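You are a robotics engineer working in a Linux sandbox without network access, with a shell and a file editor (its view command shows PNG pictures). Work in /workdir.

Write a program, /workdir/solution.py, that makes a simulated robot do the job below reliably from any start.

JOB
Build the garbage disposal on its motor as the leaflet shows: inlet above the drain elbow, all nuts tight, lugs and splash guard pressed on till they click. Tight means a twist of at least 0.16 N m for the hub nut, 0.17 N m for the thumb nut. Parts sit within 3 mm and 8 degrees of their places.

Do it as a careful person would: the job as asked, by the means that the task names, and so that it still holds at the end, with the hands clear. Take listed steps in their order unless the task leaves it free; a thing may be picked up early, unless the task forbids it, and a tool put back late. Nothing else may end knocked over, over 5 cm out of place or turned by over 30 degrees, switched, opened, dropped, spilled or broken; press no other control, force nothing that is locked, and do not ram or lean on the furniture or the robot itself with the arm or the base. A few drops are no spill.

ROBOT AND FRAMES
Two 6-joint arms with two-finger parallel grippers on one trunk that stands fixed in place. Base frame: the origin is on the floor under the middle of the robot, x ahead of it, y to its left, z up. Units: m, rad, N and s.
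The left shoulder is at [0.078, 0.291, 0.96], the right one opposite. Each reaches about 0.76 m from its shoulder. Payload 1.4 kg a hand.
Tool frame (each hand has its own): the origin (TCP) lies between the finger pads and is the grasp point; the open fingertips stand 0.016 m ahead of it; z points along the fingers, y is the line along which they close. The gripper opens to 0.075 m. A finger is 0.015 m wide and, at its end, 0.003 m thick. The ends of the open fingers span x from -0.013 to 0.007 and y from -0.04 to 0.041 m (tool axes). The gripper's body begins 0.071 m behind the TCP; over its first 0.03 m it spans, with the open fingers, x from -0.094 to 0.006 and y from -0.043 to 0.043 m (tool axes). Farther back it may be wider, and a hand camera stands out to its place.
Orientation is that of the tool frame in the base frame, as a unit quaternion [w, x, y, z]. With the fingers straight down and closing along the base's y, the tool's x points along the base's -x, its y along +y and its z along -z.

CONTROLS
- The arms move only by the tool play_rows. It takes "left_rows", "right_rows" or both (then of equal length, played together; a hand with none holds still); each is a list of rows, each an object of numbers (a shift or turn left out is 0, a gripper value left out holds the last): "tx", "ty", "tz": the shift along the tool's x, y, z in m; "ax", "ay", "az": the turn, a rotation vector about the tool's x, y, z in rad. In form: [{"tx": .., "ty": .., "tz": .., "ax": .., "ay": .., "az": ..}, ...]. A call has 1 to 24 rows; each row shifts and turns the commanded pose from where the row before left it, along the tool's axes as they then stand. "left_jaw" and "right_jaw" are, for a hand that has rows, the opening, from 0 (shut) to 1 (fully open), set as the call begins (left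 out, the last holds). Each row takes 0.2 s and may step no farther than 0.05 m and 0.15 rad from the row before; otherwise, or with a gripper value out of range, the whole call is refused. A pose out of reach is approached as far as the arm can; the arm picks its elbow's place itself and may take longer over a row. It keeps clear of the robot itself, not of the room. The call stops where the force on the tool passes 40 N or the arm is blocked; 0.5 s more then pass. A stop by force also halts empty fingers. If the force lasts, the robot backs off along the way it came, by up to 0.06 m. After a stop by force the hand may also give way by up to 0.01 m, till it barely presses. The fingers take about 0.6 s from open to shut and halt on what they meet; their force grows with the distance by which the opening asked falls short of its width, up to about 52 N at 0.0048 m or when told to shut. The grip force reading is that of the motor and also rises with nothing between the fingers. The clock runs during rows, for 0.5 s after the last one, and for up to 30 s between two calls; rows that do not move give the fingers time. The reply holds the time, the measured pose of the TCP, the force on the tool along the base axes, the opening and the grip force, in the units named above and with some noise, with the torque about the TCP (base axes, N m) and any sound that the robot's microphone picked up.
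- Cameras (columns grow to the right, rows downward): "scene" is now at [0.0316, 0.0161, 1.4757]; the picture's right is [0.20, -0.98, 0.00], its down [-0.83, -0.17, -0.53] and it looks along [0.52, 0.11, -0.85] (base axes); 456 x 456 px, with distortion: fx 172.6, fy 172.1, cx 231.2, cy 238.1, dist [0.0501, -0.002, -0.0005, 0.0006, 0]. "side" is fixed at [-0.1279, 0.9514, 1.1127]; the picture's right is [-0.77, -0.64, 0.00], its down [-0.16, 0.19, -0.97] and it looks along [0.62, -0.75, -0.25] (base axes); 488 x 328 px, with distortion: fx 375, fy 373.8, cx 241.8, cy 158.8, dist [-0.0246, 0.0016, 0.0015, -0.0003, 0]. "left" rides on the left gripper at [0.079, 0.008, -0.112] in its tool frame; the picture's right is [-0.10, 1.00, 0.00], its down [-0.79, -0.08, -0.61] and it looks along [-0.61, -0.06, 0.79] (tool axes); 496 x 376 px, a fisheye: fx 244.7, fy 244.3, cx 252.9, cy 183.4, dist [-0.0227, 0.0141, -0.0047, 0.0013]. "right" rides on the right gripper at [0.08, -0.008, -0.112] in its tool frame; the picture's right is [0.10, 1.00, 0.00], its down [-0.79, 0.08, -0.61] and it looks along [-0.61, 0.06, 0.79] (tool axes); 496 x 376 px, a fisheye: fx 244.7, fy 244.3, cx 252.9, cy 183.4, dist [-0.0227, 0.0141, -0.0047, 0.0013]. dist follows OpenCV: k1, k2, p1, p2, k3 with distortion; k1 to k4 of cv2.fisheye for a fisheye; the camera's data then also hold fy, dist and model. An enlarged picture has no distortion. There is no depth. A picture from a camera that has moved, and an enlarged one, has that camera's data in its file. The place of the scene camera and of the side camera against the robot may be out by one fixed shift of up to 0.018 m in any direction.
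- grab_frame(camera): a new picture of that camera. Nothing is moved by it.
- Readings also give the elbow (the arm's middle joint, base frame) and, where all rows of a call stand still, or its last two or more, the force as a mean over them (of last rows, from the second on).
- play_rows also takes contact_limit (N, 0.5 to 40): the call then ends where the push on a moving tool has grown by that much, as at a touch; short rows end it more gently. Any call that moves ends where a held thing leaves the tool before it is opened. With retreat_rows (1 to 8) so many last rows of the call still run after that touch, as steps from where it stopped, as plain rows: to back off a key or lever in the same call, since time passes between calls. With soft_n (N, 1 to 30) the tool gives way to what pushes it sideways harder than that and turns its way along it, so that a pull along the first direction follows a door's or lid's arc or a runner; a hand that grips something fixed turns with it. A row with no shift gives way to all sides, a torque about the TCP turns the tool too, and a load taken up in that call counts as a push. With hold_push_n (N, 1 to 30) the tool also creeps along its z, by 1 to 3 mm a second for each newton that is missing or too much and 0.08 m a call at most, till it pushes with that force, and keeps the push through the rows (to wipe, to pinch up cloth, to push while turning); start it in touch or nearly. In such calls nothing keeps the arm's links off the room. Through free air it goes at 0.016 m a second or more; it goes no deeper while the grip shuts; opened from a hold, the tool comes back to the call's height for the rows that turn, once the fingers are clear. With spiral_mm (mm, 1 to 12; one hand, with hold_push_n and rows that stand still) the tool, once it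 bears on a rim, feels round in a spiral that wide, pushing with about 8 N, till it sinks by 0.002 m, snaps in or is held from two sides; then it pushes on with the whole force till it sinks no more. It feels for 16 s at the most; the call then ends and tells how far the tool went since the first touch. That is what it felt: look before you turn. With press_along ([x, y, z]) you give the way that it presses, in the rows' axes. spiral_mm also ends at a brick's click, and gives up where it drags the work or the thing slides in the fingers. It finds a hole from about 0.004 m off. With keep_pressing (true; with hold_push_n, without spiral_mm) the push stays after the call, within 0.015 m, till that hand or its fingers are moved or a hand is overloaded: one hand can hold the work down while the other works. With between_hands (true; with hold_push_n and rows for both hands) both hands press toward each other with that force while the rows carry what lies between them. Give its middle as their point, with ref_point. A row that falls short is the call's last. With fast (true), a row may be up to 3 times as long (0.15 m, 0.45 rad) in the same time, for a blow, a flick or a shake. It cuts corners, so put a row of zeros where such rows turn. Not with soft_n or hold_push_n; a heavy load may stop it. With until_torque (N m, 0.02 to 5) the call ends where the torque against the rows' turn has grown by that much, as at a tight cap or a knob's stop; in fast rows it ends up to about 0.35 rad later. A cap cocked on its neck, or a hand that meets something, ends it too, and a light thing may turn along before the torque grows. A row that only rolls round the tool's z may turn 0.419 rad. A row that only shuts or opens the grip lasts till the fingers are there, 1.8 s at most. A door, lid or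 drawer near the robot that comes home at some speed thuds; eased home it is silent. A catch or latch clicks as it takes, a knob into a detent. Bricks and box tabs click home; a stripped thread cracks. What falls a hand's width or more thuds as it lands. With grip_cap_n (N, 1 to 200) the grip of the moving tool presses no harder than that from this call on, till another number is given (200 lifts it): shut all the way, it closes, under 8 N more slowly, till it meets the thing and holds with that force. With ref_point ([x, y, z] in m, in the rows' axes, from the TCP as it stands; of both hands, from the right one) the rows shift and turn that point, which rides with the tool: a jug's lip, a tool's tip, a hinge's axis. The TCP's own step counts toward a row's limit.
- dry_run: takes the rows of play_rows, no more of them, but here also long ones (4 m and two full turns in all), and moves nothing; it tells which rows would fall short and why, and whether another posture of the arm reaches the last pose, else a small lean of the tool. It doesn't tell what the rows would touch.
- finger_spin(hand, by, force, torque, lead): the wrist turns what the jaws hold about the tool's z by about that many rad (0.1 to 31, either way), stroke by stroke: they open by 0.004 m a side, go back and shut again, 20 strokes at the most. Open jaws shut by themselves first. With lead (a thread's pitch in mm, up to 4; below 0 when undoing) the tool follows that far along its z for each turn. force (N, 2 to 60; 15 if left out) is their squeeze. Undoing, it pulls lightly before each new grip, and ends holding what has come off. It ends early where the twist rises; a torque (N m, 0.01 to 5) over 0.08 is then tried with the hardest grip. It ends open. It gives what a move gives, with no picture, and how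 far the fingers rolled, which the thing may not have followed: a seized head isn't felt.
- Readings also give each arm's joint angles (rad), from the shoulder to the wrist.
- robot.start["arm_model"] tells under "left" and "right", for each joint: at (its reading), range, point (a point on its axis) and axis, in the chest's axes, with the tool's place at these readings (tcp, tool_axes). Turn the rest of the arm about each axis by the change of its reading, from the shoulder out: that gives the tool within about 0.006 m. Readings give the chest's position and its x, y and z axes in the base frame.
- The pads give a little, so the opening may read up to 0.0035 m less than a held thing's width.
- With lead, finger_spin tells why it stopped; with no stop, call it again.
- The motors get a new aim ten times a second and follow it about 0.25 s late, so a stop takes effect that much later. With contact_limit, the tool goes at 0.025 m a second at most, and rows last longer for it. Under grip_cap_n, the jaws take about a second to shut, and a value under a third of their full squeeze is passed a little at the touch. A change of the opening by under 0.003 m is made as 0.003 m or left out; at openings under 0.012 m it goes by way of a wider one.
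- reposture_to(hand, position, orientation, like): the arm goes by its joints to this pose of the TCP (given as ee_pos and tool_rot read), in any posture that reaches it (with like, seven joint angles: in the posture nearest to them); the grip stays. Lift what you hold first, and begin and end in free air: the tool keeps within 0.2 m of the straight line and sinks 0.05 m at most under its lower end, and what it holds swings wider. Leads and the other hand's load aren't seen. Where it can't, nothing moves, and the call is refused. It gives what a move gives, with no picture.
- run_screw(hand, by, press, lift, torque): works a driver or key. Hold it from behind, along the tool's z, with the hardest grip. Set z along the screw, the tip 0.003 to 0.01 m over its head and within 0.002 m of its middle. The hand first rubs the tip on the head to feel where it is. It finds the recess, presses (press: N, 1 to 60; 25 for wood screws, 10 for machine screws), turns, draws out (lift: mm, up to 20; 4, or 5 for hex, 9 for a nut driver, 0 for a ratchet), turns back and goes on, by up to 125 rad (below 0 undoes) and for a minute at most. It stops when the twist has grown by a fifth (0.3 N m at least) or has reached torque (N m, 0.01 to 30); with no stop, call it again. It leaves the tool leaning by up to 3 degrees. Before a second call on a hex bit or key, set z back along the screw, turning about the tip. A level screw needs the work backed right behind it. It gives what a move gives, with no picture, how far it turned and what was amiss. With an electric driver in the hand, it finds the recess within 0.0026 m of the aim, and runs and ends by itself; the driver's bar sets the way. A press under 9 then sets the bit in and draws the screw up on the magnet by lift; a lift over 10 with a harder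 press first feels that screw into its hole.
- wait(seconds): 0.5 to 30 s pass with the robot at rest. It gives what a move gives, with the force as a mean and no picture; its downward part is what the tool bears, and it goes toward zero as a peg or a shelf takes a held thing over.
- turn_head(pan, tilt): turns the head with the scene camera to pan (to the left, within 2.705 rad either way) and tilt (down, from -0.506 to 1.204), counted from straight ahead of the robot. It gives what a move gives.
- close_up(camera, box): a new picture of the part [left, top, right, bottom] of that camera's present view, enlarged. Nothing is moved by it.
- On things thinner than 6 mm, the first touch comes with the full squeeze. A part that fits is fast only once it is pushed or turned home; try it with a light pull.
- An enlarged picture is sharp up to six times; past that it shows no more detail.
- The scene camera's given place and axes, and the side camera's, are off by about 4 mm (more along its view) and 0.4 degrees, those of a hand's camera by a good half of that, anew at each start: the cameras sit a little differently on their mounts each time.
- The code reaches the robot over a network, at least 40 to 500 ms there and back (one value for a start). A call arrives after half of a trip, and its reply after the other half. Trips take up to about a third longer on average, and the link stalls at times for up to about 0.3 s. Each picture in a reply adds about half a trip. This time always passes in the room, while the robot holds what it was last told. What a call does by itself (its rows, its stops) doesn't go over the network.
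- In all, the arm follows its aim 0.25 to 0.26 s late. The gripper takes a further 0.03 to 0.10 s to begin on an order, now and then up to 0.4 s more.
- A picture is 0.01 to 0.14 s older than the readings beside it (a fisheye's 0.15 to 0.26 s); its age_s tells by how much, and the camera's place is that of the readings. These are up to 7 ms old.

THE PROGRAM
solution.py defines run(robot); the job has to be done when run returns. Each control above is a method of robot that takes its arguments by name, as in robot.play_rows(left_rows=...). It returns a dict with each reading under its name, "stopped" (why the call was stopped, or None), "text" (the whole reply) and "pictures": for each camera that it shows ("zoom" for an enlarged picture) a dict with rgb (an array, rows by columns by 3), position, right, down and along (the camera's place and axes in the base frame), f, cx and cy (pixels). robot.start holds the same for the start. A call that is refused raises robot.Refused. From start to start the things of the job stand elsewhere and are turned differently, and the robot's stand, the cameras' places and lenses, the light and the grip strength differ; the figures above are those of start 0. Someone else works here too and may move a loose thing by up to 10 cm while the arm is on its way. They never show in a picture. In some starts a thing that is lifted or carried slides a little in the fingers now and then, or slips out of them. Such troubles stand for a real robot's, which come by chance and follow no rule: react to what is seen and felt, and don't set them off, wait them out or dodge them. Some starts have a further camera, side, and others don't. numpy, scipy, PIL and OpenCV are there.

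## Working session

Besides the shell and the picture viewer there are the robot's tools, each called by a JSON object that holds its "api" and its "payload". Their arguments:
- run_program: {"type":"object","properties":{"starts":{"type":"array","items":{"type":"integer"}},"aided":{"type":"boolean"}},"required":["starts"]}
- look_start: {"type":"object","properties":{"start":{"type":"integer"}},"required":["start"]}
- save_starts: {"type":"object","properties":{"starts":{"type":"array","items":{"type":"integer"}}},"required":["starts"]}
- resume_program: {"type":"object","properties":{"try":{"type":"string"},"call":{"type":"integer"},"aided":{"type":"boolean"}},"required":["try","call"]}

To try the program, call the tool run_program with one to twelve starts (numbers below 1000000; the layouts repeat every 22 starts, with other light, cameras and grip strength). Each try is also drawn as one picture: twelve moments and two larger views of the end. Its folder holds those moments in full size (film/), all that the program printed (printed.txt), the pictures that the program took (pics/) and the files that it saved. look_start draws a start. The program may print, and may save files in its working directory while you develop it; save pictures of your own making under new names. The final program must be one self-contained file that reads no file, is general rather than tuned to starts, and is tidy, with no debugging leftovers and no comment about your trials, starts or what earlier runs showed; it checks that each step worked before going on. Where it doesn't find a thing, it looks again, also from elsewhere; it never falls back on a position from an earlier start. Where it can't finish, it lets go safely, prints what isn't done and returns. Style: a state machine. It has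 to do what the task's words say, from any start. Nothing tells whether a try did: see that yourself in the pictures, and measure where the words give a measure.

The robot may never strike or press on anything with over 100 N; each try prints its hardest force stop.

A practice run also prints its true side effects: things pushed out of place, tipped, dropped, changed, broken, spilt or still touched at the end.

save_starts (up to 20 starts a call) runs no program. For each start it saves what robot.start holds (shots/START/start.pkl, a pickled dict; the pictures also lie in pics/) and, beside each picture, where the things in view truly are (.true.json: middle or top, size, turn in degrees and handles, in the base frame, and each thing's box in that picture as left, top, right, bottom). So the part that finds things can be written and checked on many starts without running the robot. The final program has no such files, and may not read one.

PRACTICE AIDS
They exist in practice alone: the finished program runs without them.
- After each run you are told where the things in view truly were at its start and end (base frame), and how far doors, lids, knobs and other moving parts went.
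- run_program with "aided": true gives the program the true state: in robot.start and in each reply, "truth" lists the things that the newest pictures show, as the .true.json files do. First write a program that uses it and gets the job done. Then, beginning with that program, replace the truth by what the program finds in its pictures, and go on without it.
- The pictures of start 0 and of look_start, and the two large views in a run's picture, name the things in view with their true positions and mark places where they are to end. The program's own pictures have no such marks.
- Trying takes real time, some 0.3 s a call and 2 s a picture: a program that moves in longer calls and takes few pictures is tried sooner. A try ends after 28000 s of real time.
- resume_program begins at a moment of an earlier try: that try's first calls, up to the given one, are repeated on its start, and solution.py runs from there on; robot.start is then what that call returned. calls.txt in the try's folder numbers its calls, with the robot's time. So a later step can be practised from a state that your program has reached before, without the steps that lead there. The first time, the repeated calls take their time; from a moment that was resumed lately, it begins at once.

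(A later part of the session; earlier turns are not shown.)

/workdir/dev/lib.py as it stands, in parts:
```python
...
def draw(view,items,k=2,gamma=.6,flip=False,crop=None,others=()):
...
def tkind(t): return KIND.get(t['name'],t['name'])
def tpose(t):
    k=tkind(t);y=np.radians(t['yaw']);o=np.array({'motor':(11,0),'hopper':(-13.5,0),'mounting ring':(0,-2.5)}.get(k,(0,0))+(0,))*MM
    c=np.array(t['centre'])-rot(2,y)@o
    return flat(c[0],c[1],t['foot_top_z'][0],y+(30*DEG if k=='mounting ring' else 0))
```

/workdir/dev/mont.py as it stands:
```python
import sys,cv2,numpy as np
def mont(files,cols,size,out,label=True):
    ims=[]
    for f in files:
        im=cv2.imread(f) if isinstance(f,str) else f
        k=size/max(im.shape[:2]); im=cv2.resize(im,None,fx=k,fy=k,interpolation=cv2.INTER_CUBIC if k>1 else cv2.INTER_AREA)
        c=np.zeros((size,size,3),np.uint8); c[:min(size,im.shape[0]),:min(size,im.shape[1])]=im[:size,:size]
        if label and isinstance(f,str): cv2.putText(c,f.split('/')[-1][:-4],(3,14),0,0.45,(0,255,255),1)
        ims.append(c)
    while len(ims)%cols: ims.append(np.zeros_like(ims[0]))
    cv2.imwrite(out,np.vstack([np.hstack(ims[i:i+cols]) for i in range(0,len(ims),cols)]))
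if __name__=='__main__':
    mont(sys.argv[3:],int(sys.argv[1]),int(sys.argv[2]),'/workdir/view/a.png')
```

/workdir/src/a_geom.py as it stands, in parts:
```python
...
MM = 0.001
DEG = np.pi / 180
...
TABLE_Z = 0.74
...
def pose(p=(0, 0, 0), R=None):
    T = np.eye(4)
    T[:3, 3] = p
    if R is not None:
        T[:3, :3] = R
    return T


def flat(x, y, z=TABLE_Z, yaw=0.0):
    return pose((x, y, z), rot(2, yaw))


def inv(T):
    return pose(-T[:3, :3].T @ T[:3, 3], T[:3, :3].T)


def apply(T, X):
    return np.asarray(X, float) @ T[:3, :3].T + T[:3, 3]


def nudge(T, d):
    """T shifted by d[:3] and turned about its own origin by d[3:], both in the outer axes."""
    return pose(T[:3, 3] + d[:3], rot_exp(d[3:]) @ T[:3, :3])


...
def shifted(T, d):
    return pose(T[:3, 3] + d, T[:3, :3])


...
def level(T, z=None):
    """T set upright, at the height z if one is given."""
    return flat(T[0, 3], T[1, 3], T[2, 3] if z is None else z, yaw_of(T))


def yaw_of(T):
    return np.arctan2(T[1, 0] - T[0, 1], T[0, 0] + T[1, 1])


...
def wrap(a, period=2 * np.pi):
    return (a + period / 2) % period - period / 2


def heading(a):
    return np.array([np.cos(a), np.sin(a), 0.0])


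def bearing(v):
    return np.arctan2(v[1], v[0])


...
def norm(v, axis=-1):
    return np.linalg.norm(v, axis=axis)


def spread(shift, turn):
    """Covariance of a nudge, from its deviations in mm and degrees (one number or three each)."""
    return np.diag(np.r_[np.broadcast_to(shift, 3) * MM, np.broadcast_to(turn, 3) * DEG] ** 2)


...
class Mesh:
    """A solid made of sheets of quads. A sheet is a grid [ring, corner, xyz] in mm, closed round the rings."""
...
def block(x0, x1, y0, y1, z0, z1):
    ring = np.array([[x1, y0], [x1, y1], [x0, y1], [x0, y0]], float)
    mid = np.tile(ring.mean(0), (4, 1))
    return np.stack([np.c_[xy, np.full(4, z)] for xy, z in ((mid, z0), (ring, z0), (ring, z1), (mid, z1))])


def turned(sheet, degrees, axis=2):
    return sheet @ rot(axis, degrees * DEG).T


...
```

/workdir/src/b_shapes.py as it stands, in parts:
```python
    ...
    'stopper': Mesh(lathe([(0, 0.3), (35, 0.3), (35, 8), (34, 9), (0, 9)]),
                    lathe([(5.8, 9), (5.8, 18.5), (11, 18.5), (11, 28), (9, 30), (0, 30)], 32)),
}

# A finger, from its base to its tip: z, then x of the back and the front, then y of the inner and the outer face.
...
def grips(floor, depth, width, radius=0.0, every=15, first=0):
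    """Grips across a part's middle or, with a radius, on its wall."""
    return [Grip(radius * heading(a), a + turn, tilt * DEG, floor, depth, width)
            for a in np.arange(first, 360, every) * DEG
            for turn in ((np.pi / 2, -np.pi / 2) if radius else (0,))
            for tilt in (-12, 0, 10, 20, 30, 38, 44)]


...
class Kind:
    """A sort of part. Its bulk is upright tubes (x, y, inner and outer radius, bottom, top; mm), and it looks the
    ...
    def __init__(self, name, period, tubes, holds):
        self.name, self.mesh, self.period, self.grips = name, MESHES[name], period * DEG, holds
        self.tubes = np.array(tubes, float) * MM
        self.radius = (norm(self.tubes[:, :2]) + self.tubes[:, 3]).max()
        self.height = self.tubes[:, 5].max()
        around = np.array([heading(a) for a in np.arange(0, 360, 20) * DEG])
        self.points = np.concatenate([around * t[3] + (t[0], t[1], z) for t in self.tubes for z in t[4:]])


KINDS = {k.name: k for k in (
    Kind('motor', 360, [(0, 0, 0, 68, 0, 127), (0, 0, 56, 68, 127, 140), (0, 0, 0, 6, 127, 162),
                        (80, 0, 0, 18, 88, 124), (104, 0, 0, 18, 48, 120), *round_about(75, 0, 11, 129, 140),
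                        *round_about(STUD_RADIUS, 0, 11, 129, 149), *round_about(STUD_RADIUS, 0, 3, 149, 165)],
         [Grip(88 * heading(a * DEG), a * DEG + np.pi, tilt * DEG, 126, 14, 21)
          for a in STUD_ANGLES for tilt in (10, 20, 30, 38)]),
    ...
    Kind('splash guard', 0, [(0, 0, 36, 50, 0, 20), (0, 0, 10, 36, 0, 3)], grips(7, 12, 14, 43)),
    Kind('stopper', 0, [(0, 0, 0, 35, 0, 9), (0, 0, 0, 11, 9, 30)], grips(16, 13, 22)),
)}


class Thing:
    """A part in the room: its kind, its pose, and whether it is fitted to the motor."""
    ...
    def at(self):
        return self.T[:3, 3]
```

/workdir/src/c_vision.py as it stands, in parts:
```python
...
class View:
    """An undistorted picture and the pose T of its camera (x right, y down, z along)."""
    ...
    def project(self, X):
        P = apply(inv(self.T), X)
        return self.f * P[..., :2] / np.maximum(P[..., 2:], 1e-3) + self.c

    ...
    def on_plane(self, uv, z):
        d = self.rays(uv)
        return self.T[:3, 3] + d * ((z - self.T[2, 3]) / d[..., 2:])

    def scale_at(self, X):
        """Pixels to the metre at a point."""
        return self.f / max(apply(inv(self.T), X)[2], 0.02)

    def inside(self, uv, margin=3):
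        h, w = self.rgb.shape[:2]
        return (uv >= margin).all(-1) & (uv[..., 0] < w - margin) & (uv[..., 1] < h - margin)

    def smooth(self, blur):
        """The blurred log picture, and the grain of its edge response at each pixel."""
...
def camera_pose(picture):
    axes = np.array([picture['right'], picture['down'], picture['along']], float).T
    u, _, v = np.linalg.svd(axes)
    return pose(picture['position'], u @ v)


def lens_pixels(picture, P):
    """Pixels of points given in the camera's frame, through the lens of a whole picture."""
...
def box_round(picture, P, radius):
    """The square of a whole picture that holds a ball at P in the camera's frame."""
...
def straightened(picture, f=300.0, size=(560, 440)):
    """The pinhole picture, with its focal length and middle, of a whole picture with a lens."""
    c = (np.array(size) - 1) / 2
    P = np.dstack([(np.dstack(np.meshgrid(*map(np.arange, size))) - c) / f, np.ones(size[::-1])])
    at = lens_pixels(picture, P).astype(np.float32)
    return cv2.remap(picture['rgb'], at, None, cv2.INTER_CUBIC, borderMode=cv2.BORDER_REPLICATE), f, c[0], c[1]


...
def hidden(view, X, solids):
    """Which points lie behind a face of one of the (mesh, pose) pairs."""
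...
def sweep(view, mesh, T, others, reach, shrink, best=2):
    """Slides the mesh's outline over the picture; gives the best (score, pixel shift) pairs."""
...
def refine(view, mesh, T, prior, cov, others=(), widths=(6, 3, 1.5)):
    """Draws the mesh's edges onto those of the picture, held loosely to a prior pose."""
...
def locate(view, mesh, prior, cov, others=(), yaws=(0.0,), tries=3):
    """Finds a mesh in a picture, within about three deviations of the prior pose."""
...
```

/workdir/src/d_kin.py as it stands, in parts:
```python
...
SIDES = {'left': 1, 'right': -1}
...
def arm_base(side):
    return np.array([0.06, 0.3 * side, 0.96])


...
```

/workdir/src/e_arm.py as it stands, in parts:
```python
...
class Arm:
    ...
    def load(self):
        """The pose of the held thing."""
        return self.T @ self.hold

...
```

```bash
cd /workdir; for d in runs/031*; do echo $d $(stat -c %w $d/log.txt | cut -c12-19) $(stat -c %y $d/scene.pkl | cut -c12-19) $(stat -c %y $d/film.png | cut -c12-19); done | sort -k2; mkdir -p dev/data; cat > dev/sv0.py <<'E'
from lib import *
def ortho(d,k=500.):
    eye=camera_pose(d['pic']);H=eye[2,3]-TABLE_Z
    T=pose(eye[:3,3],np.array([[0,-1,0],[-1,0,0],[0,0,-1.]]).T);f=k*H
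    W,Hh=int(2.1*k),int(1.1*k);c=np.array([(1.05-eye[1,3])*k,(.98-eye[0,3])*k])
    out=np.zeros((Hh,W,3),np.uint8)
    for box,p in d['tiles']:
        K=np.array([[p['f'],0,p['cx']],[0,p['f'],p['cy']],[0,0,1]]);K2=np.array([[f,0,c[0]],[0,f,c[1]],[0,0,1]])
        M=K2@T[:3,:3].T@camera_pose(p)[:3,:3]@np.linalg.inv(K)
        cv2.warpPerspective(cv2.GaussianBlur(p['rgb'],(0,0),.8),M,(W,Hh),out,cv2.INTER_LINEAR,cv2.BORDER_TRANSPARENT)
    return View(out,T,f,*c)
if __name__=='__main__':
    ims=[ortho(pickle.load(open(f'/workdir/runs/031_start{s}/scene.pkl','rb')),400.).rgb[...,::-1] for s in (0,2,7,15,17,21)]
    cv2.imwrite('/workdir/view/a.png',np.vstack([np.hstack(ims[i:i+2]) for i in (0,2,4)]))
E
python3 dev/sv0.py
```

```text
runs/031_start11 12:22:05 12:22:58 00:00:00
runs/031_start2 12:22:05 12:23:07 00:00:00
runs/031_start21 12:22:05 12:23:07 00:00:00
runs/031_start0 12:22:05 12:23:17 00:00:00
runs/031_start3 12:22:50 12:23:49 00:00:00
runs/031_start15 12:22:50 12:23:50 00:00:00
runs/031_start7 12:22:52 12:23:47 00:00:00
runs/031_start17 12:22:52 12:23:55 00:00:00
```

View /workdir/view/a.png

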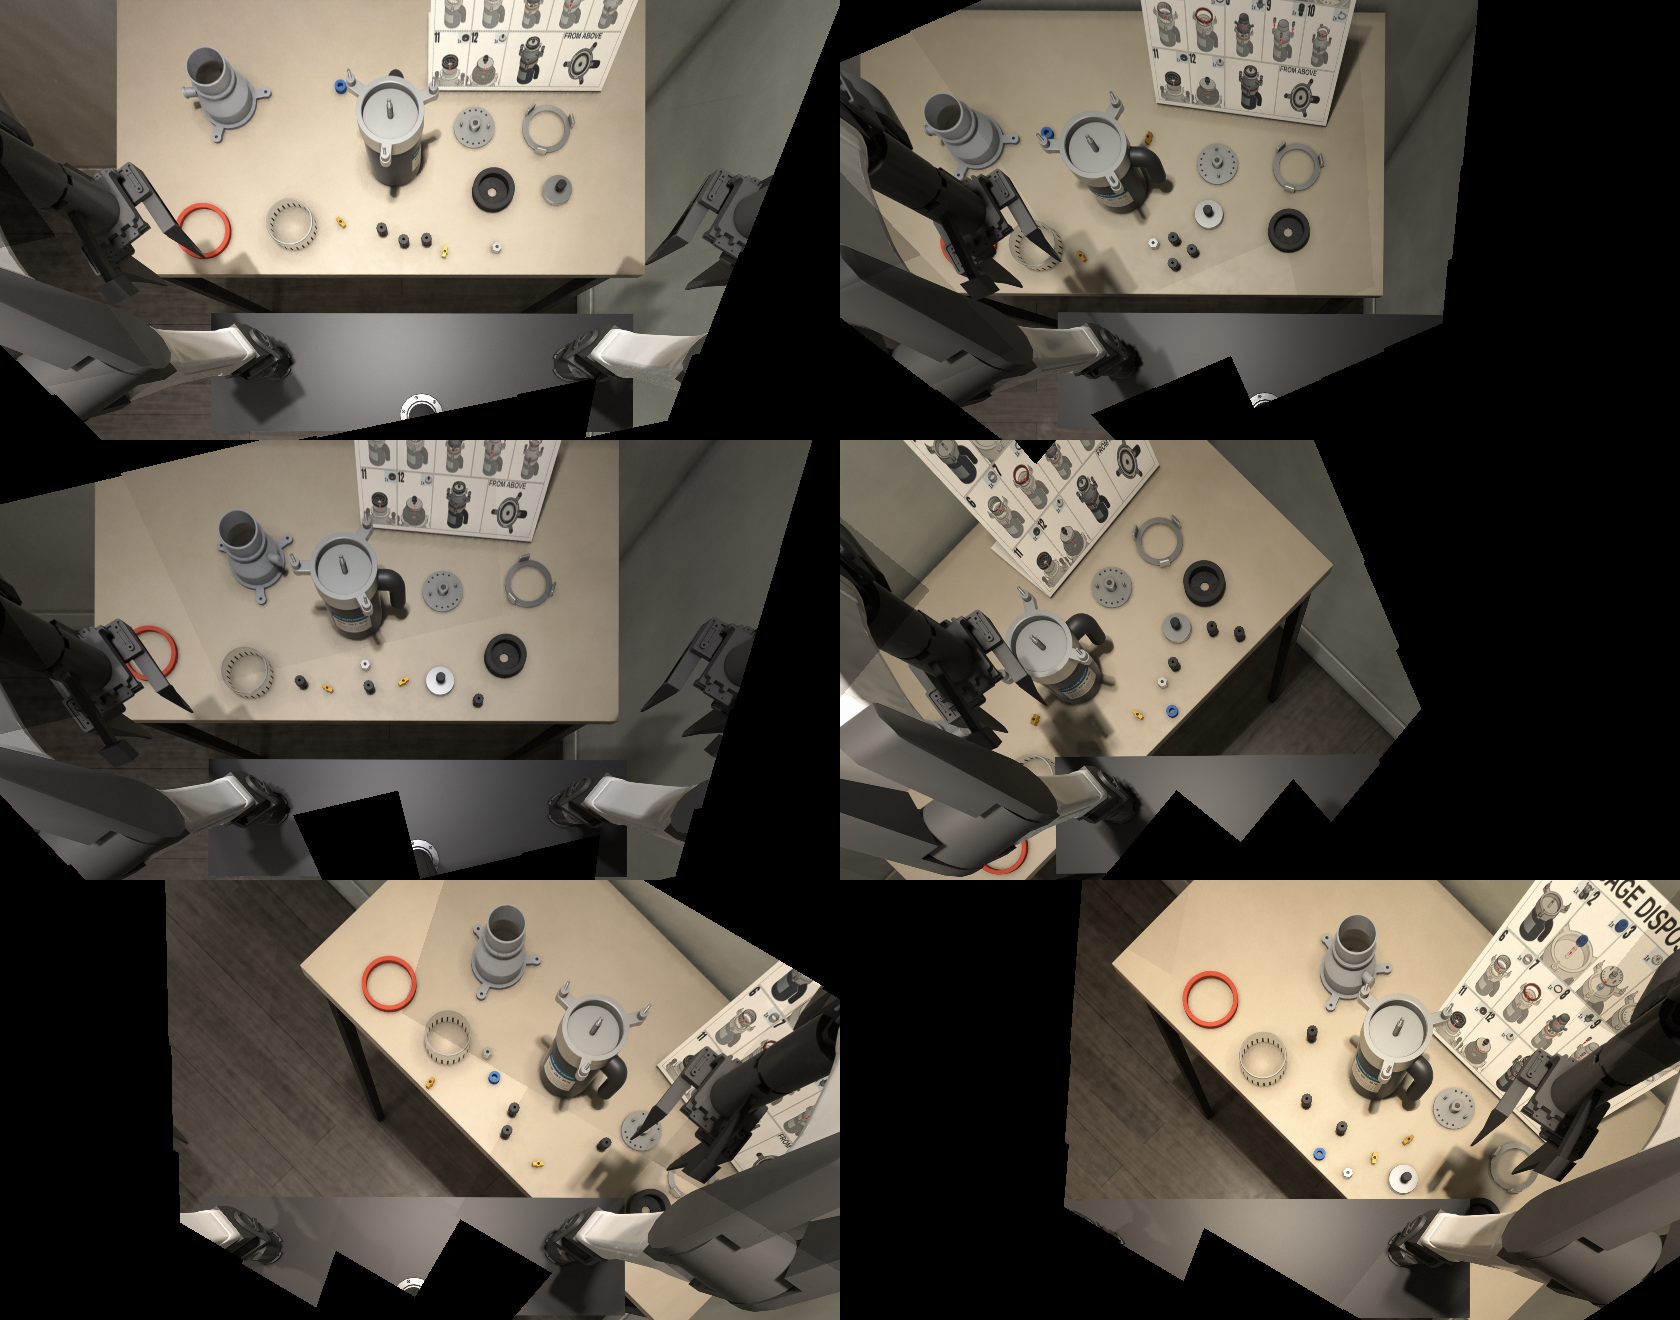

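```bash
cd /workdir; cat > dev/sv1.py <<'E'
from lib import *
from scipy.optimize import least_squares
d=pickle.load(open('/workdir/runs/031_start21/scene.pkl','rb'))
print([t for t in d['truth'] if 'leaf' in t['name']][:1], d['pic']['f'])
d=pickle.load(open('/workdir/runs/031_start0/scene.pkl','rb'))
ims=[]
for s in (0,2,7,15):
    d=pickle.load(open(f'/workdir/runs/031_start{s}/scene.pkl','rb'))
    rgb,f,cx,cy=straightened(d['pic'],300.,(700,560));ims.append(rgb[...,::-1].copy())
cv2.imwrite('/workdir/view/a.png',np.vstack([np.hstack(ims[:2]),np.hstack(ims[2:])]))
E
python3 dev/sv1.py
```

```text
[{'name': 'disposal leaflet', 'centre': [0.523, -0.618, 0.873], 'size': [0.42, 0.193, 0.265], 'yaw': -134.0, 'tilt': 0, 'foot_top_z': [0.74, 1.005]}] 229.6
```

View /workdir/view/a.png

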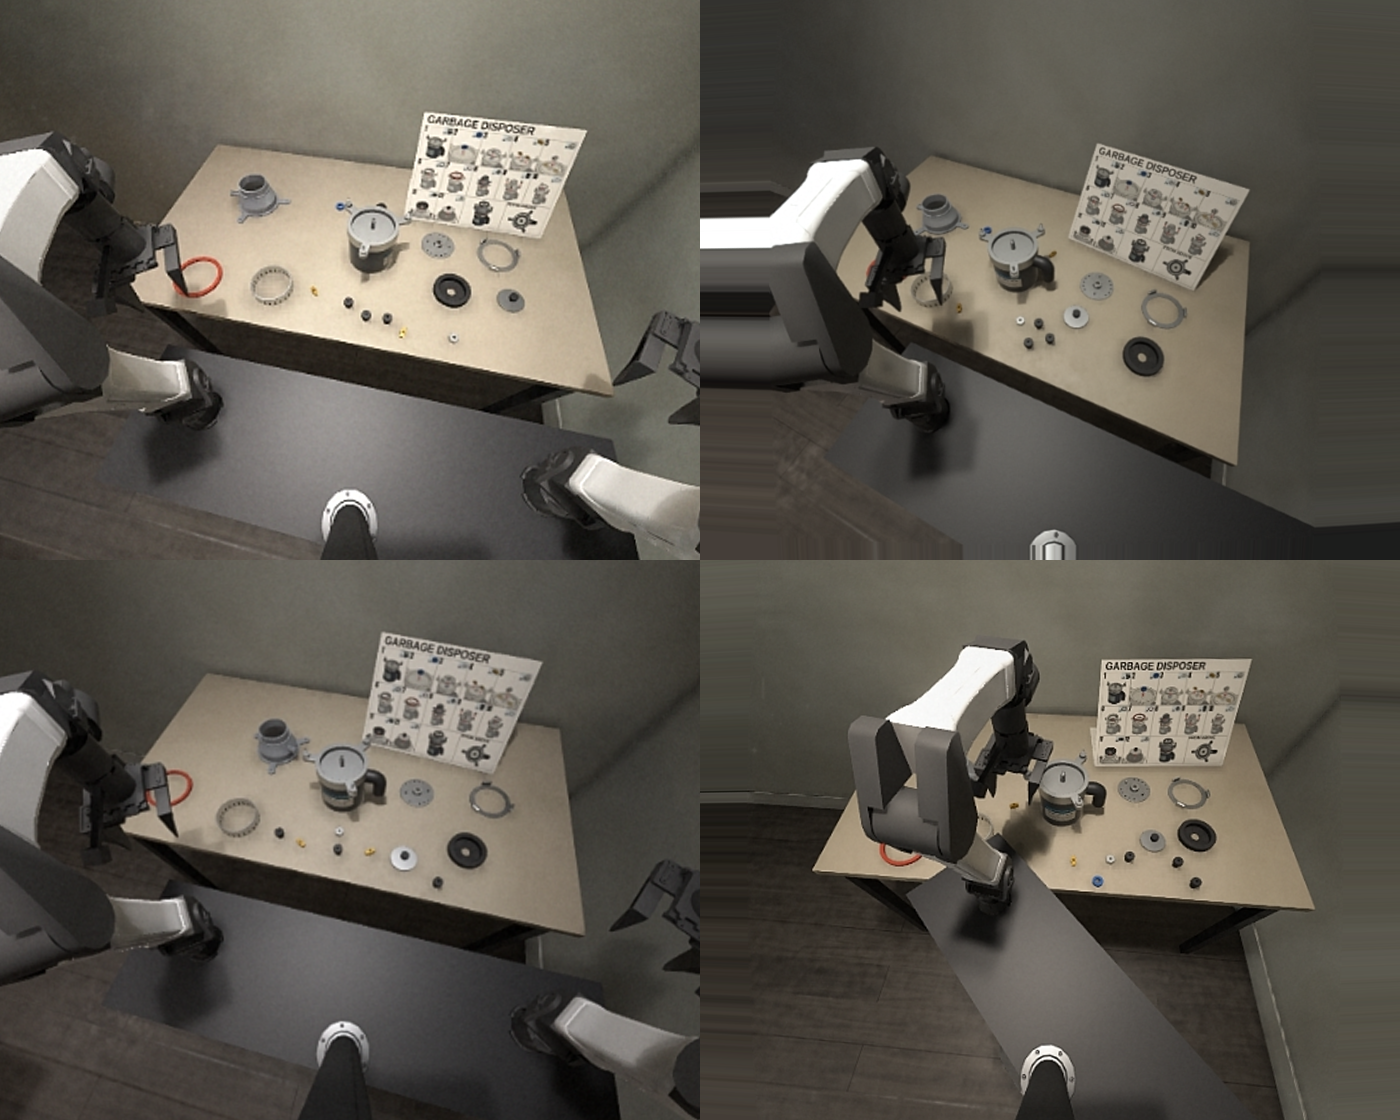

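```bash
cd /workdir; cat > dev/sv1.py <<'E'
from lib import *
from scipy.optimize import least_squares
C={0:[(424,112),(587,130),(540,238),(405,221)],2:[(397,143),(549,189),(500,290),(368,238)],15:[(402,99),(548,100),(522,207),(391,206)]}
for s,c in C.items():
    d=pickle.load(open(f'/workdir/runs/031_start{s}/scene.pkl','rb'))
    v=View(*straightened(d['pic'],300.,(700,560))[:1],camera_pose(d['pic']),*straightened(d['pic'],300.,(700,560))[1:])
    def r(p): return (v.project(apply(flat(p[0],p[1],p[4],p[2]),[(p[3],.21,.262),(p[3],-.21,.262),(0,-.21,0),(0,.21,0)]))-c).ravel()
    o=least_squares(r,[.8,0,0,.13,.74]);print(s,np.round(o.x,4).tolist(),o.fun)
E
python3 dev/sv1.py
```

```text
0 [0.732, -0.2302, 0.0184, 0.1516, 0.7589] [ 0.18  0.91 -0.41 -0.64  0.83  0.69 -0.57 -0.99]
2 [0.6855, 0.0413, -0.104, 0.1408, 0.7554] [-0.86  1.12  2.55 -0.74 -3.26 -0.95  1.27  0.78]
15 [0.7369, 0.3872, 0.8645, 0.1587, 0.7472] [-1.06 -0.27  1.13 -0.27 -2.07  0.39  2.    0.24]
```

```bash
cd /workdir; python3 - <<'E'
import re
p='src/b_shapes.py';s=open(p).read()
s=s.replace("""(0, 30)], 32)),
}""","""(0, 30)], 32)),
    'leaflet': Mesh(turned(block(0, 1, -210, 210, 0, 300), 30, 1) + [0, 0, 3]),
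}""")
s=s.replace("""    Kind('stopper', 0, [(0, 0, 0, 35, 0, 9), (0, 0, 0, 11, 9, 30)], grips(16, 13, 22)),
""","""    Kind('stopper', 0, [(0, 0, 0, 35, 0, 9), (0, 0, 0, 11, 9, 30)], grips(16, 13, 22)),
    Kind('leaflet', 360, [(40 + 0.58 * z, y, 0, 45, 0, z + 53) for z in range(0, 265, 53) for y in range(-175, 176, 50)],
         []),
""")
open(p,'w').write(s)
E
cat > src/g_survey.py <<'E'


# ---------------------------------------------------------------- finding things

COUNTS = {'leaflet': 1, 'motor': 1, 'hopper': 1, 'gasket': 1, 'grind ring': 1, 'mounting ring': 1, 'turntable': 1,
          'splash guard': 1, 'stopper': 1, 'seal': 1, 'lug': 2, 'hub nut': 1, 'thumb nut': 3}
COLOURS = {'gasket': 'red', 'seal': 'blue', 'lug': 'brass', 'thumb nut': 'black', 'splash guard': 'black'}
LYING = spread((10, 10, 0.5), (0.2, 0.2, 6))


def grid(spacing, lo=(-0.12, -1.1), hi=(0.95, 1.1)):
    x, y = np.meshgrid(np.arange(lo[0], hi[0], spacing), np.arange(lo[1], hi[1], spacing))
    return np.c_[x.ravel(), y.ravel(), np.full(x.size, TABLE_Z)]


def reach_to(X):
    """The level distance of points from the nearer arm's base."""
    return np.min([norm((X - arm_base(side))[..., :2]) for side in SIDES.values()], axis=0)


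def colours_at(view, X):
    """Brightness, red over green and green over blue (all as logs) at those of the points that are in view."""
    uv = view.project(X)
    u, v = np.round(uv[view.inside(uv, 1)]).astype(int).T
    r, g, b = view.smooth(1.0)[0][v, u].T
    return np.c_[g, r - g, g - b]


def table_colour(view, X):
    """The colour of the table: the widest bright and warm stretch among the points."""
    seen = colours_at(view, X)
    warmth = np.exp(seen[:, 0]) * (np.clip(seen[:, 1], -1, 0.25) + np.clip(seen[:, 2], -1, 0.3))
    return np.median(seen[warmth >= np.percentile(warmth, 75)], axis=0)


def like_table(seen, table):
    d = seen - table
    return (d[:, 0] > -1.0) & (np.abs(d[:, 1]) < 0.07) & (np.abs(d[:, 2]) < 0.09)


def looks_right(view, thing, table, others):
    """Whether a thing has its colour and lies on the table."""
    mesh, kind = thing.kind.mesh, thing.kind
    tops = apply(thing.T, mesh.quads.mean(1))[mesh.quad_normals @ thing.T[2, :3] > 0.7]
    own = colours_at(view, tops[~hidden(view, tops, [thing.solid, *others])])
    ring = np.array([thing.at + (kind.radius + 0.008) * heading(a) for a in np.arange(0, 6.28, 0.2)])
    ring[:, 2] = TABLE_Z
    around = colours_at(view, ring[~hidden(view, ring, [thing.solid, *others])])
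    plain = like_table(around, table)
    if len(own) < 3 or plain.sum() < max(3, 0.45 * len(around)):
        return False
    light, red, yellow = np.median(own, axis=0) - np.median(around[plain], axis=0)
    colour = ('red' if red > 0.4 else 'blue' if red + yellow < -0.75 else 'brass' if yellow > 0.12
              else 'black' if light < -0.6 else 'grey' if red + yellow < -0.08 else 'table')
    thing.dbg = (colour, light, red, yellow, plain.mean())  #DBG
    return colour == COLOURS.get(thing.name, 'grey') or (thing.name == 'grind ring' and colour == 'table')


def overhead(views, X, scale=900):
    """One view straight down on the points of the table, from views that were taken from one place."""
    T = pose(views[0].T[:3, 3], np.diag([1.0, -1.0, -1.0]))
    f = scale * (T[2, 3] - TABLE_Z)
    uv = (X - T[:3, 3])[:, :2] * (scale, -scale)
    c = 0.04 * scale - uv.min(0)
    size = tuple(int(n) for n in np.ptp(uv, axis=0) + 0.08 * scale)
    total = np.zeros((size[1], size[0], 4), np.float32)
    for view in views:
        ramps = [np.minimum(np.arange(n), np.arange(n)[::-1]).clip(0, 30) / 30 for n in view.rgb.shape[:2]]
        weight = np.outer(*ramps)[..., None].astype(np.float32) ** 2
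        intrinsics = [np.array([[k, 0, m[0]], [0, k, m[1]], [0, 0, 1]]) for k, m in ((f, c), (view.f, view.c))]
        warp = intrinsics[0] @ T[:3, :3].T @ view.T[:3, :3] @ np.linalg.inv(intrinsics[1])
        total += cv2.warpPerspective(np.dstack([view.rgb * weight, weight]), warp, size)
    return View(np.round(total[..., :3] / (total[..., 3:] + 1e-6)).astype(np.uint8), T, f, *c)


def likely_poses(view, kind, cells, half, others, count):
    """The poses on the table, within half of one of the cells' poses, at which a kind's outline fits best."""
    found = []
    for T in cells:
        middle = apply(T, kind.mesh.middle)
        scale = view.scale_at(middle)
        near = [(m, S) for m, S in others if norm(view.project(S[:3, 3]) - view.project(middle)) < 0.3 * scale]
        shrink = int(np.clip(kind.radius * scale / 16, 2, 4))
        for score, shift in sweep(view, kind.mesh, T, near if half < 0.04 else (), half * scale, shrink, 3):
            found.append((score, shifted(T, view.on_plane(view.project(middle) + shift, middle[2]) - middle)))
    best = []
    for score, T in sorted(found, key=lambda c: -c[0]):
        if len(best) < count and all(norm(T[:3, 3] - S[:3, 3]) > 0.015 + 0.2 * kind.radius for S in best):
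            best.append(T)
    return best


def all_yaws(kind):
    period = kind.period if kind.name != 'thumb nut' else 0
    return np.arange(0, period, 12 * DEG) if period else (0.0,)


def overlap(a, b):
    """Whether two things on the table would stand in each other's way."""
    return 'leaflet' not in (a.name, b.name) and norm((a.at - b.at)[:2]) < a.kind.foot + b.kind.foot - 0.004


def search(view, names, region, known, table, hiding=(), half=0.06):
    """Finds things of the names (one name for each thing) in a view, near the region's points of the table."""
    cells = [flat(*(2 * half * c)) for c in np.unique(np.round(region[:, :2] / (2 * half)), axis=0)]
    found = []
    for group in ({'motor', 'hopper'}, set(COUNTS) - {'motor', 'hopper'}):
        others = [t.solid for t in known + found] + list(hiding)
        rivals = []
        for name in sorted(group & set(names)):
            kind = KINDS[name]
            starts = [T @ flat(0, 0, 0, a) for T in cells for a in (np.arange(4) * np.pi / 4 if name == 'lug' else (0,))]
            tries = names.count(name) + (2 if kind.radius > 0.03 else 10)
            for T in likely_poses(view, kind, starts, half + 0.006, others, tries + 8):
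                thing = Thing(name, T)
                if tries == 0 or any(overlap(thing, t) for t in known + found):
                    continue
                tries -= 1
                cov = LYING if kind.radius > 0.03 else spread((3, 3, 0.5), (0.2, 0.2, 8))
                fit = locate(view, kind.mesh, T, cov, others, all_yaws(kind), 2 + (kind.period > 3))
                thing.T = level(fit.T, TABLE_Z)
                ok = fit.score > 0.3 and looks_right(view, thing, table, others)  #DBG
                note('   cand', name, thing.T, fit.score, fit.points, ok, *getattr(thing, 'dbg', ()))  #DBG
                if fit.score > 0.45 and looks_right(view, thing, table, others):
                    rivals.append((fit.score, thing))
        for score, thing in sorted(rivals, key=lambda c: -c[0]):
            wanted = names.count(thing.name) > sum(t.name == thing.name for t in found)
            if wanted and not any(overlap(thing, t) for t in found):
                found.append(thing)
    return found


class Head:
    """The scene camera."""

    def __init__(self, robot):
        self.robot, self.lens = robot, robot.start['pictures']['scene']
        self.T = camera_pose(self.lens)
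        self.table = self.top = None

    def wide_view(self):
        picture = self.robot.grab_frame(camera='scene')['pictures']['scene']
        rgb, f, cx, cy = straightened(picture, 1.3 * picture['f'], (700, 640))
        return View(rgb, self.T, f, cx, cy)

    def enlarged(self, box):
        picture = self.robot.close_up(camera='scene', box=[float(x) for x in box])['pictures']['zoom']
        return View(picture['rgb'], self.T, picture['f'], picture['cx'], picture['cy'])

    def close_view(self, centre, radius):
        return self.enlarged(box_round(self.lens, apply(inv(self.T), centre), radius))

    def find_table(self, view):
        """Learns the table's colour, and gives the points of it that show in a wide view."""
        X = grid(0.015)
        X = X[(reach_to(X) < 0.82) & view.inside(view.project(X), 2)]
        self.table = table_colour(view, X[(X[:, 0] > 0.25) & (reach_to(X) < 0.65)])
        X = X[like_table(colours_at(view, X), self.table)]
        crowd = (norm(X[:, None, :2] - X[:, :2]) < 0.035).sum(1)
        return X[crowd >= 13]

    def table_view(self, X):
        """A sharp view from above on the points of the table."""
        size = self.lens['rgb'].shape[1]
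        rim = np.concatenate([X + 0.02 * heading(a) for a in np.arange(4) * np.pi / 2])
        uv = np.clip(lens_pixels(self.lens, apply(inv(self.T), rim)), 4, size - 4)
        side, views = 0.45 * self.lens['f'], []
        for row in np.unique((uv[:, 1] - uv[:, 1].min()) // side):
            top = uv[:, 1].min() + row * side
            u = uv[(uv[:, 1] >= top) & (uv[:, 1] < top + side), 0]
            for left in u.min() + side * np.unique((u - u.min()) // side):
                corner = np.minimum((left - 4, top - 4), size - side - 8)
                views.append(self.enlarged([*corner, *(corner + side + 8)]))
        return overhead(views, X)

    def find_leaflet(self, view):
        kind = KINDS['leaflet']
        X = grid(0.14, hi=(1.05, 1.1))
        cells = [flat(*p, bearing(p) + a * DEG) for p in X[(norm(X[:, :2]) > 0.5) & (reach_to(X) < 0.9)]
                 for a in range(-42, 43, 7)]
        fits = [locate(view, kind.mesh, T, spread((20, 20, 8), (0.5, 0.5, 6)), (), np.array([0, -4, 4]) * DEG)
                for T in likely_poses(view, kind, cells, 0.075, (), 4)]
        fit = max(fits, key=lambda f: f.score)
        note('leaflet', [round(f.score, 2) for f in fits], fit.T)  #DBG
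        return [Thing('leaflet', level(fit.T, TABLE_Z))] if fit.score > 0.5 else []

    def straighten(self, view, things):
        """Corrects the camera's height and lean so that the big things stand on the table, and measures all anew."""
        eye = self.T[:3, 3]
        parts = [t for t in things if t.name != 'leaflet']
        H, g = np.diag([12 * MM, 0.4 * DEG, 0.4 * DEG]) ** -2 * np.eye(3), np.zeros(3)
        for thing in (t for t in parts if t.kind.radius > 0.03):
            others = [t.solid for t in things if t is not thing]
            fit = refine(view, thing.kind.mesh, thing.T, thing.T, spread(20, (0.5, 0.5, 3)), others, (3, 2, 1.5))
            thing.T = fit.T
            row = np.array([1, (thing.at - eye)[1], -(thing.at - eye)[0]])
            weight = 1 / (fit.cov[2, 2] + (2 * MM) ** 2)
            H, g = H + weight * np.outer(row, row), g + weight * row * (TABLE_Z - thing.at[2])
        rise, roll, pitch = np.linalg.solve(H, g)
        change = nudge(self.T, np.array([0, 0, rise, roll, pitch, 0])) @ inv(self.T)
        note('straighten', rise * 1e3, roll / DEG, pitch / DEG)  #DBG
        self.T, view.T = change @ self.T, change @ view.T
        for thing in things:
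            middle = apply(change @ thing.T, thing.kind.mesh.middle)
            ground = view.on_plane(view.project(middle), TABLE_Z + thing.kind.mesh.middle[2])
            thing.T = flat(*ground[:2], TABLE_Z, yaw_of(thing.T))
        for thing in parts:
            others = [t.solid for t in things if t is not thing]
            fit = refine(view, thing.kind.mesh, thing.T, thing.T, spread((3, 3, 0.2), (0.1, 0.1, 5)), others, (2, 1.5))
            thing.T = level(fit.T, TABLE_Z)
E
python3 - <<'E'
p='/workdir/src/b_shapes.py';s=open(p).read()
s=s.replace("""        self.height = self.tubes[:, 5].max()
""","""        self.height, self.foot = self.tubes[:, 5].max(), self.tubes[0, 3]
""")
open(p,'w').write(s)
p='/workdir/src/g_survey.py';s=open(p).read()
s=s.replace("np.diag([12 * MM, 0.4 * DEG, 0.4 * DEG]) ** -2 * np.eye(3)","np.diag(np.array([12 * MM, 0.4 * DEG, 0.4 * DEG]) ** -2)")
open(p,'w').write(s)
E
cat > dev/sv2.py <<'E'
from lib import *
V=len(sys.argv)>2
def _fmt(x):
    if isinstance(x,np.ndarray) and x.shape==(4,4): return '(%.0f %.0f %.0f y%.0f)'%(*(x[:3,3]*1e3),yaw_of(x)/DEG)
    return '%.2f'%x if isinstance(x,(float,np.floating)) else str(x)
def note(*a):
    if V or not a[0].startswith('   '): print(*map(_fmt,a))
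exec(compile(open('/workdir/src/g_survey.py').read(),'g','exec'))
class R:
    def __init__(s,d): s.d=d;s.start={'pictures':{'scene':d['pic']}};s.n=0
    def grab_frame(s,camera): return {'pictures':{'scene':s.d['pic']}}
    def close_up(s,camera,box):
        s.n+=1;p=s.d['pic'];a=cv2.undistortPoints(np.array(box).reshape(2,1,2),np.array([[p['f'],0,p['cx']],[0,p['fy'],p['cy']],[0,0,1]]),np.array(p['dist'])).reshape(2,2)
        f=456/np.abs(a[1]-a[0]).max();c=228-a.mean(0)*f;out=np.zeros((456,456,3),np.uint8)
        for b,t in s.d['tiles']:
            k=f/t['f'];cv2.warpAffine(t['rgb'],np.array([[k,0,c[0]-k*t['cx']],[0,k,c[1]-k*t['cy']]]),(456,456),out,cv2.INTER_LINEAR,cv2.BORDER_TRANSPARENT)
        return {'pictures':{'zoom':dict(rgb=out,f=f,cx=c[0],cy=c[1])}}
ims=[]
for s in sys.argv[1].split(','):
    d=pickle.load(open(glob.glob(f'/workdir/runs/03[12]_start{s}/scene.pkl')[0],'rb'));r=R(d);h=Head(r);t0=time.time();print('#### start',s)
    w=h.wide_view();X=h.find_table(w);known=h.find_leaflet(w);t1=time.time()
    v=h.table_view(X);t2=time.time()
    names=[n for n,c in COUNTS.items() if n!='leaflet' for _ in range(c)]
    th=known+search(v,names,X,known,h.table);t3=time.time();h.straighten(v,th)
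    print('tiles',r.n,v.rgb.shape,'t %.1f %.1f %.1f %.1f'%(t1-t0,t2-t1,t3-t2,time.time()-t3),'missing',[n for n in COUNTS if sum(t.name==n for t in th)<COUNTS[n]])
    tr={(t['name'],tuple(t['centre'])):t for t in d['truth']}.values();E=[]
    for t in th[len(known):]:
        T=min((tpose(u) for u in tr if tkind(u)==t.name),key=lambda T:norm(T[:3,3]-t.at));E.append(np.r_[(t.at-T[:3,3])[:2]*1e3,wrap(yaw_of(t.T)-yaw_of(T)+(t.name=='hub nut')*30*DEG,t.kind.period or 1e-9)/DEG,T[:2,3]])
    E=np.array(E);m=np.median(E[:,:2],0);print('shift',m,' '.join('%s %.1f,%.1f,%.0f;'%(t.name[:5],*(e[:2]-m),e[2]) for t,e in zip(th[len(known):],E)))
    im=draw(v,[t.solid for t in th],k=1)
    for u in v.project(X): cv2.circle(im,(int(u[0]),int(u[1])),1,(255,0,0))
    ims.append(np.rot90(im).copy())
cv2.imwrite('/workdir/view/a.png',np.vstack([np.pad(cv2.resize(i,None,fx=.6,fy=.6,interpolation=cv2.INTER_AREA),((0,0),(0,1200-int(round(i.shape[1]*.6))),(0,0))) for i in ims]))
E
python3 dev/sv2.py 0 v
```

```text
#### start 0
leaflet [np.float64(0.51), np.float64(0.97), np.float64(0.46), np.float64(0.61)] (732 -224 762 y-0)
   cand hopper (723 476 740 y102) 0.68 451 True grey -0.18 -0.08 -0.14 1.00
   cand hopper (465 -165 740 y46) 0.26 474 False
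   cand hopper (393 544 740 y-139) 0.22 454 False
   cand motor (837 -169 740 y177) 0.60 90 True grey 0.09 -0.06 -0.09 1.00
   cand motor (577 64 740 y-6) 0.71 490 True grey -0.16 -0.05 -0.09 1.00
   cand motor (840 -386 740 y6) 0.61 53 True grey 0.09 -0.04 -0.05 1.00
   cand gasket (401 538 740 y-3) 0.68 722 True red -0.71 0.67 0.11 0.66
   cand gasket (663 -317 740 y-1) 0.43 690 False table -0.13 -0.01 -0.01 1.00
   cand gasket (421 315 740 y1) 0.44 711 False table -0.12 0.00 0.00 1.00
   cand grind ring (411 315 740 y1) 0.74 634 True grey -0.04 -0.04 -0.06 1.00
   cand grind ring (487 -173 740 y1) 0.42 634 True table -0.36 0.00 -0.01 1.00
   cand grind ring (389 523 740 y1) 0.47 637 False black -1.17 0.19 0.02 0.70
   cand hub nut (359 -188 740 y10) 0.77 121 True grey 0.07 -0.06 -0.10 1.00
   cand hub nut (406 96 740 y30) 0.74 120 False black -0.67 -0.04 -0.10 1.00
   cand hub nut (661 -134 740 y25) 0.60 122 False table -0.18 0.02 0.03 1.00
   cand hub nut (381 -15 740 y29) 0.77 120 False black -0.63 -0.05 -0.10 1.00
   cand hub nut (378 42 740 y33) 0.75 119 False black -0.60 -0.04 -0.10 1.00
   cand hub nut (757 200 740 y21) 0.57 124 False blue -0.48 -0.49 -0.52 0.90
   cand hub nut (494 -176 740 y34) 0.53 122 False
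   cand hub nut (628 502 740 y-15) 0.55 124 True grey -0.09 -0.08 -0.14 1.00
   cand hub nut (773 173 740 y4) 0.73 28 False
   cand hub nut (350 -63 740 y5) 0.54 118 False brass -0.03 0.01 0.28 1.00
   cand hub nut (738 380 740 y25) 0.57 119 True grey -0.06 -0.08 -0.14 1.00
   cand lug (421 197 740 y-137) 0.80 82 True brass -0.22 0.14 0.61 1.00
   cand lug (357 -187 740 y53) 0.60 79 False grey 0.04 -0.06 -0.09 1.00
   cand lug (348 -60 740 y168) 0.85 79 True brass -0.04 -0.00 0.38 1.00
   cand lug (665 -135 740 y-138) 0.65 81 False table -0.47 0.03 0.07 1.00
   cand lug (373 39 740 y135) 0.64 78 False black -0.65 -0.04 -0.10 1.00
   cand lug (500 -175 740 y48) 0.49 79 False
   cand lug (376 -16 740 y-57) 0.61 79 False black -0.69 -0.04 -0.10 1.00
   cand lug (851 -303 740 y0) 0.00 0 False
   cand lug (407 96 740 y-70) 0.62 75 False black -0.72 -0.04 -0.10 1.00
   cand lug (634 507 740 y172) 0.44 74 False grey -0.10 -0.08 -0.13 1.00
   cand lug (853 -249 740 y0) 0.00 0 False
   cand lug (745 384 740 y96) 0.50 71 False grey -0.06 -0.08 -0.13 1.00
   cand mounting ring (502 -185 740 y32) 0.39 663 False black -0.74 -0.00 -0.01 1.00
   cand mounting ring (656 -314 740 y44) 0.74 662 True grey -0.20 -0.05 -0.08 1.00
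   cand mounting ring (426 327 740 y51) 0.60 646 False table -0.13 -0.00 -0.01 1.00
   cand seal (759 198 740 y0) 0.88 124 True blue -0.37 -0.50 -0.53 0.86
   cand seal (357 -187 740 y3) 0.67 126 False table -0.13 -0.02 -0.03 1.00
   cand seal (665 -135 740 y8) 0.76 127 False table 0.00 0.00 0.00 1.00
   cand seal (494 -179 740 y-15) 0.38 126 False
   cand seal (375 42 740 y-3) 0.61 124 False black -0.61 -0.02 -0.06 1.00
   cand seal (379 -14 740 y-1) 0.63 126 False black -0.64 -0.02 -0.07 1.00
   cand seal (404 95 740 y7) 0.60 126 False black -0.68 -0.01 -0.06 1.00
   cand seal (514 -347 740 y15) 0.48 127 False black -0.68 0.01 -0.01 0.62
   cand seal (866 -278 740 y0) 0.00 0 False
   cand seal (633 502 740 y2) 0.44 119 False grey -0.11 -0.08 -0.13 1.00
   cand seal (875 -111 740 y0) 0.00 0 False
   cand splash guard (499 -178 740 y-0) 0.69 613 True black -0.92 -0.04 -0.09 1.00
   cand splash guard (646 -131 740 y1) 0.51 610 False grey -0.20 -0.05 -0.08 1.00
   cand splash guard (639 -314 740 y-1) 0.40 606 False table -0.04 -0.00 -0.00 1.00
   cand stopper (503 -339 740 y-1) 0.74 340 True grey -0.33 -0.06 -0.09 1.00
   cand stopper (794 -150 740 y0) 0.00 0 False
   cand stopper (844 -273 740 y0) 0.00 0 False
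   cand thumb nut (399 94 740 y-1) 0.71 183 True black -0.67 -0.04 -0.10 1.00
   cand thumb nut (374 -14 740 y-6) 0.74 181 True black -0.62 -0.05 -0.10 1.00
   cand thumb nut (371 42 740 y5) 0.69 181 False grey -0.60 -0.04 -0.10 1.00
   cand thumb nut (352 -184 740 y-3) 0.57 187 False grey 0.04 -0.06 -0.10 1.00
   cand thumb nut (419 192 740 y5) 0.43 192 False table -0.12 0.05 0.12 1.00
   cand thumb nut (694 76 740 y0) 0.00 0 False
   cand thumb nut (650 -132 740 y-5) 0.57 213 False table -0.11 0.01 0.02 1.00
   cand thumb nut (738 -30 740 y14) 0.83 40 False grey -0.07 -0.05 -0.07 1.00
   cand thumb nut (343 -58 740 y-7) 0.49 178 False brass -0.09 0.01 0.25 1.00
   cand thumb nut (783 -249 740 y0) 0.00 0 False
   cand thumb nut (801 -164 740 y0) 0.00 0 False
   cand thumb nut (825 -294 740 y0) 0.00 0 False
   cand thumb nut (862 -131 740 y0) 0.00 0 False
   cand turntable (660 -134 740 y86) 0.80 594 True grey -0.23 -0.05 -0.08 1.00
   cand turntable (497 -178 740 y47) 0.49 585 False black -0.97 -0.04 -0.09 0.75
   cand turntable (420 322 740 y85) 0.51 588 False table 0.07 0.00 -0.00 1.00
straighten -14.94 0.44 0.05
tiles 13 (1813, 855, 3) t 2.7 0.5 10.8 0.8 missing ['thumb nut']
shift [3.85 5.16] motor -0.5,-1.0,-1; hoppe 3.2,-2.5,-0; seal 0.2,-1.2,-0; lug 0.1,0.1,1; turnt -1.5,-0.2,-1; lug 0.6,0.1,1; hub n -1.5,0.1,-8; stopp -1.9,0.6,-0; mount -2.6,0.5,-1; grind 1.7,-0.4,-0; thumb -0.1,-0.0,-15; thumb 0.7,0.0,-14; splas -1.2,0.1,-0; gaske 1.6,-0.4,0;
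```

```bash
cd /workdir; python3 dev/sv2.py 0,15,21 | cut -c1-330
```

```text
#### start 0
leaflet [np.float64(0.51), np.float64(0.97), np.float64(0.46), np.float64(0.61)] (732 -224 762 y-0)
straighten -14.94 0.44 0.05
tiles 13 (1813, 855, 3) t 2.8 0.5 11.4 0.7 missing ['thumb nut']
shift [3.85 5.16] motor -0.5,-1.0,-1; hoppe 3.2,-2.5,-0; seal 0.2,-1.2,-0; lug 0.1,0.1,1; turnt -1.5,-0.2,-1; lug 0.6,0.1,1; hub n -1.5,0.1,-8; stopp -1.9,0.6,-0; mount -2.6,0.5,-1; grind 1.7,-0.4,-0; thumb -0.1,-0.0,-15; thumb 0.7,0.0,-14; splas -1.2,0.1,-0; gaske 1.6,-0.4,0;
#### start 15
leaflet [np.float64(0.95), np.float64(0.58), np.float64(0.55), np.float64(0.64)] (732 382 757 y51)
straighten -18.92 0.03 -0.33
tiles 11 (1502, 962, 3) t 2.2 0.4 9.3 0.4 missing ['motor', 'gasket', 'grind ring']
shift [-3.85  3.77] hoppe 463.4,-244.9,-159; seal 0.5,-1.8,0; lug -0.4,-2.3,1; hub n -0.1,-1.1,-3; turnt -2.0,-0.0,1; lug -2.6,-6.0,1; mount -0.9,3.2,0; thumb 0.4,0.0,14; stopp -0.5,1.0,0; thumb 0.1,1.8,14; splas 0.2,2.0,0; thumb 0.9,1.8,-13;
#### start 21
leaflet [np.float64(0.49), np.float64(0.66), np.float64(0.51), np.float64(0.68)] (483 -577 734 y-43)
straighten -16.82 0.58 0.23
tiles 13 (1556, 963, 3) t 2.5 0.5 10.2 0.6 missing ['splash guard']
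shift [-12.     7.78] hoppe 1.0,0.7,0; motor -1.1,-0.0,120; seal 0.1,0.5,0; lug 0.3,0.2,-1; hub n -0.1,-0.6,2; stopp -0.5,-0.4,0; lug -1.0,-0.4,-1; gaske -0.9,0.3,-0; thumb 0.2,0.0,-11; turnt 0.2,-0.2,0; grind 0.2,-0.0,0; thumb -0.1,0.1,14; thumb 0.1,0.0,-5; mount -0.9,-0.1,2;
```

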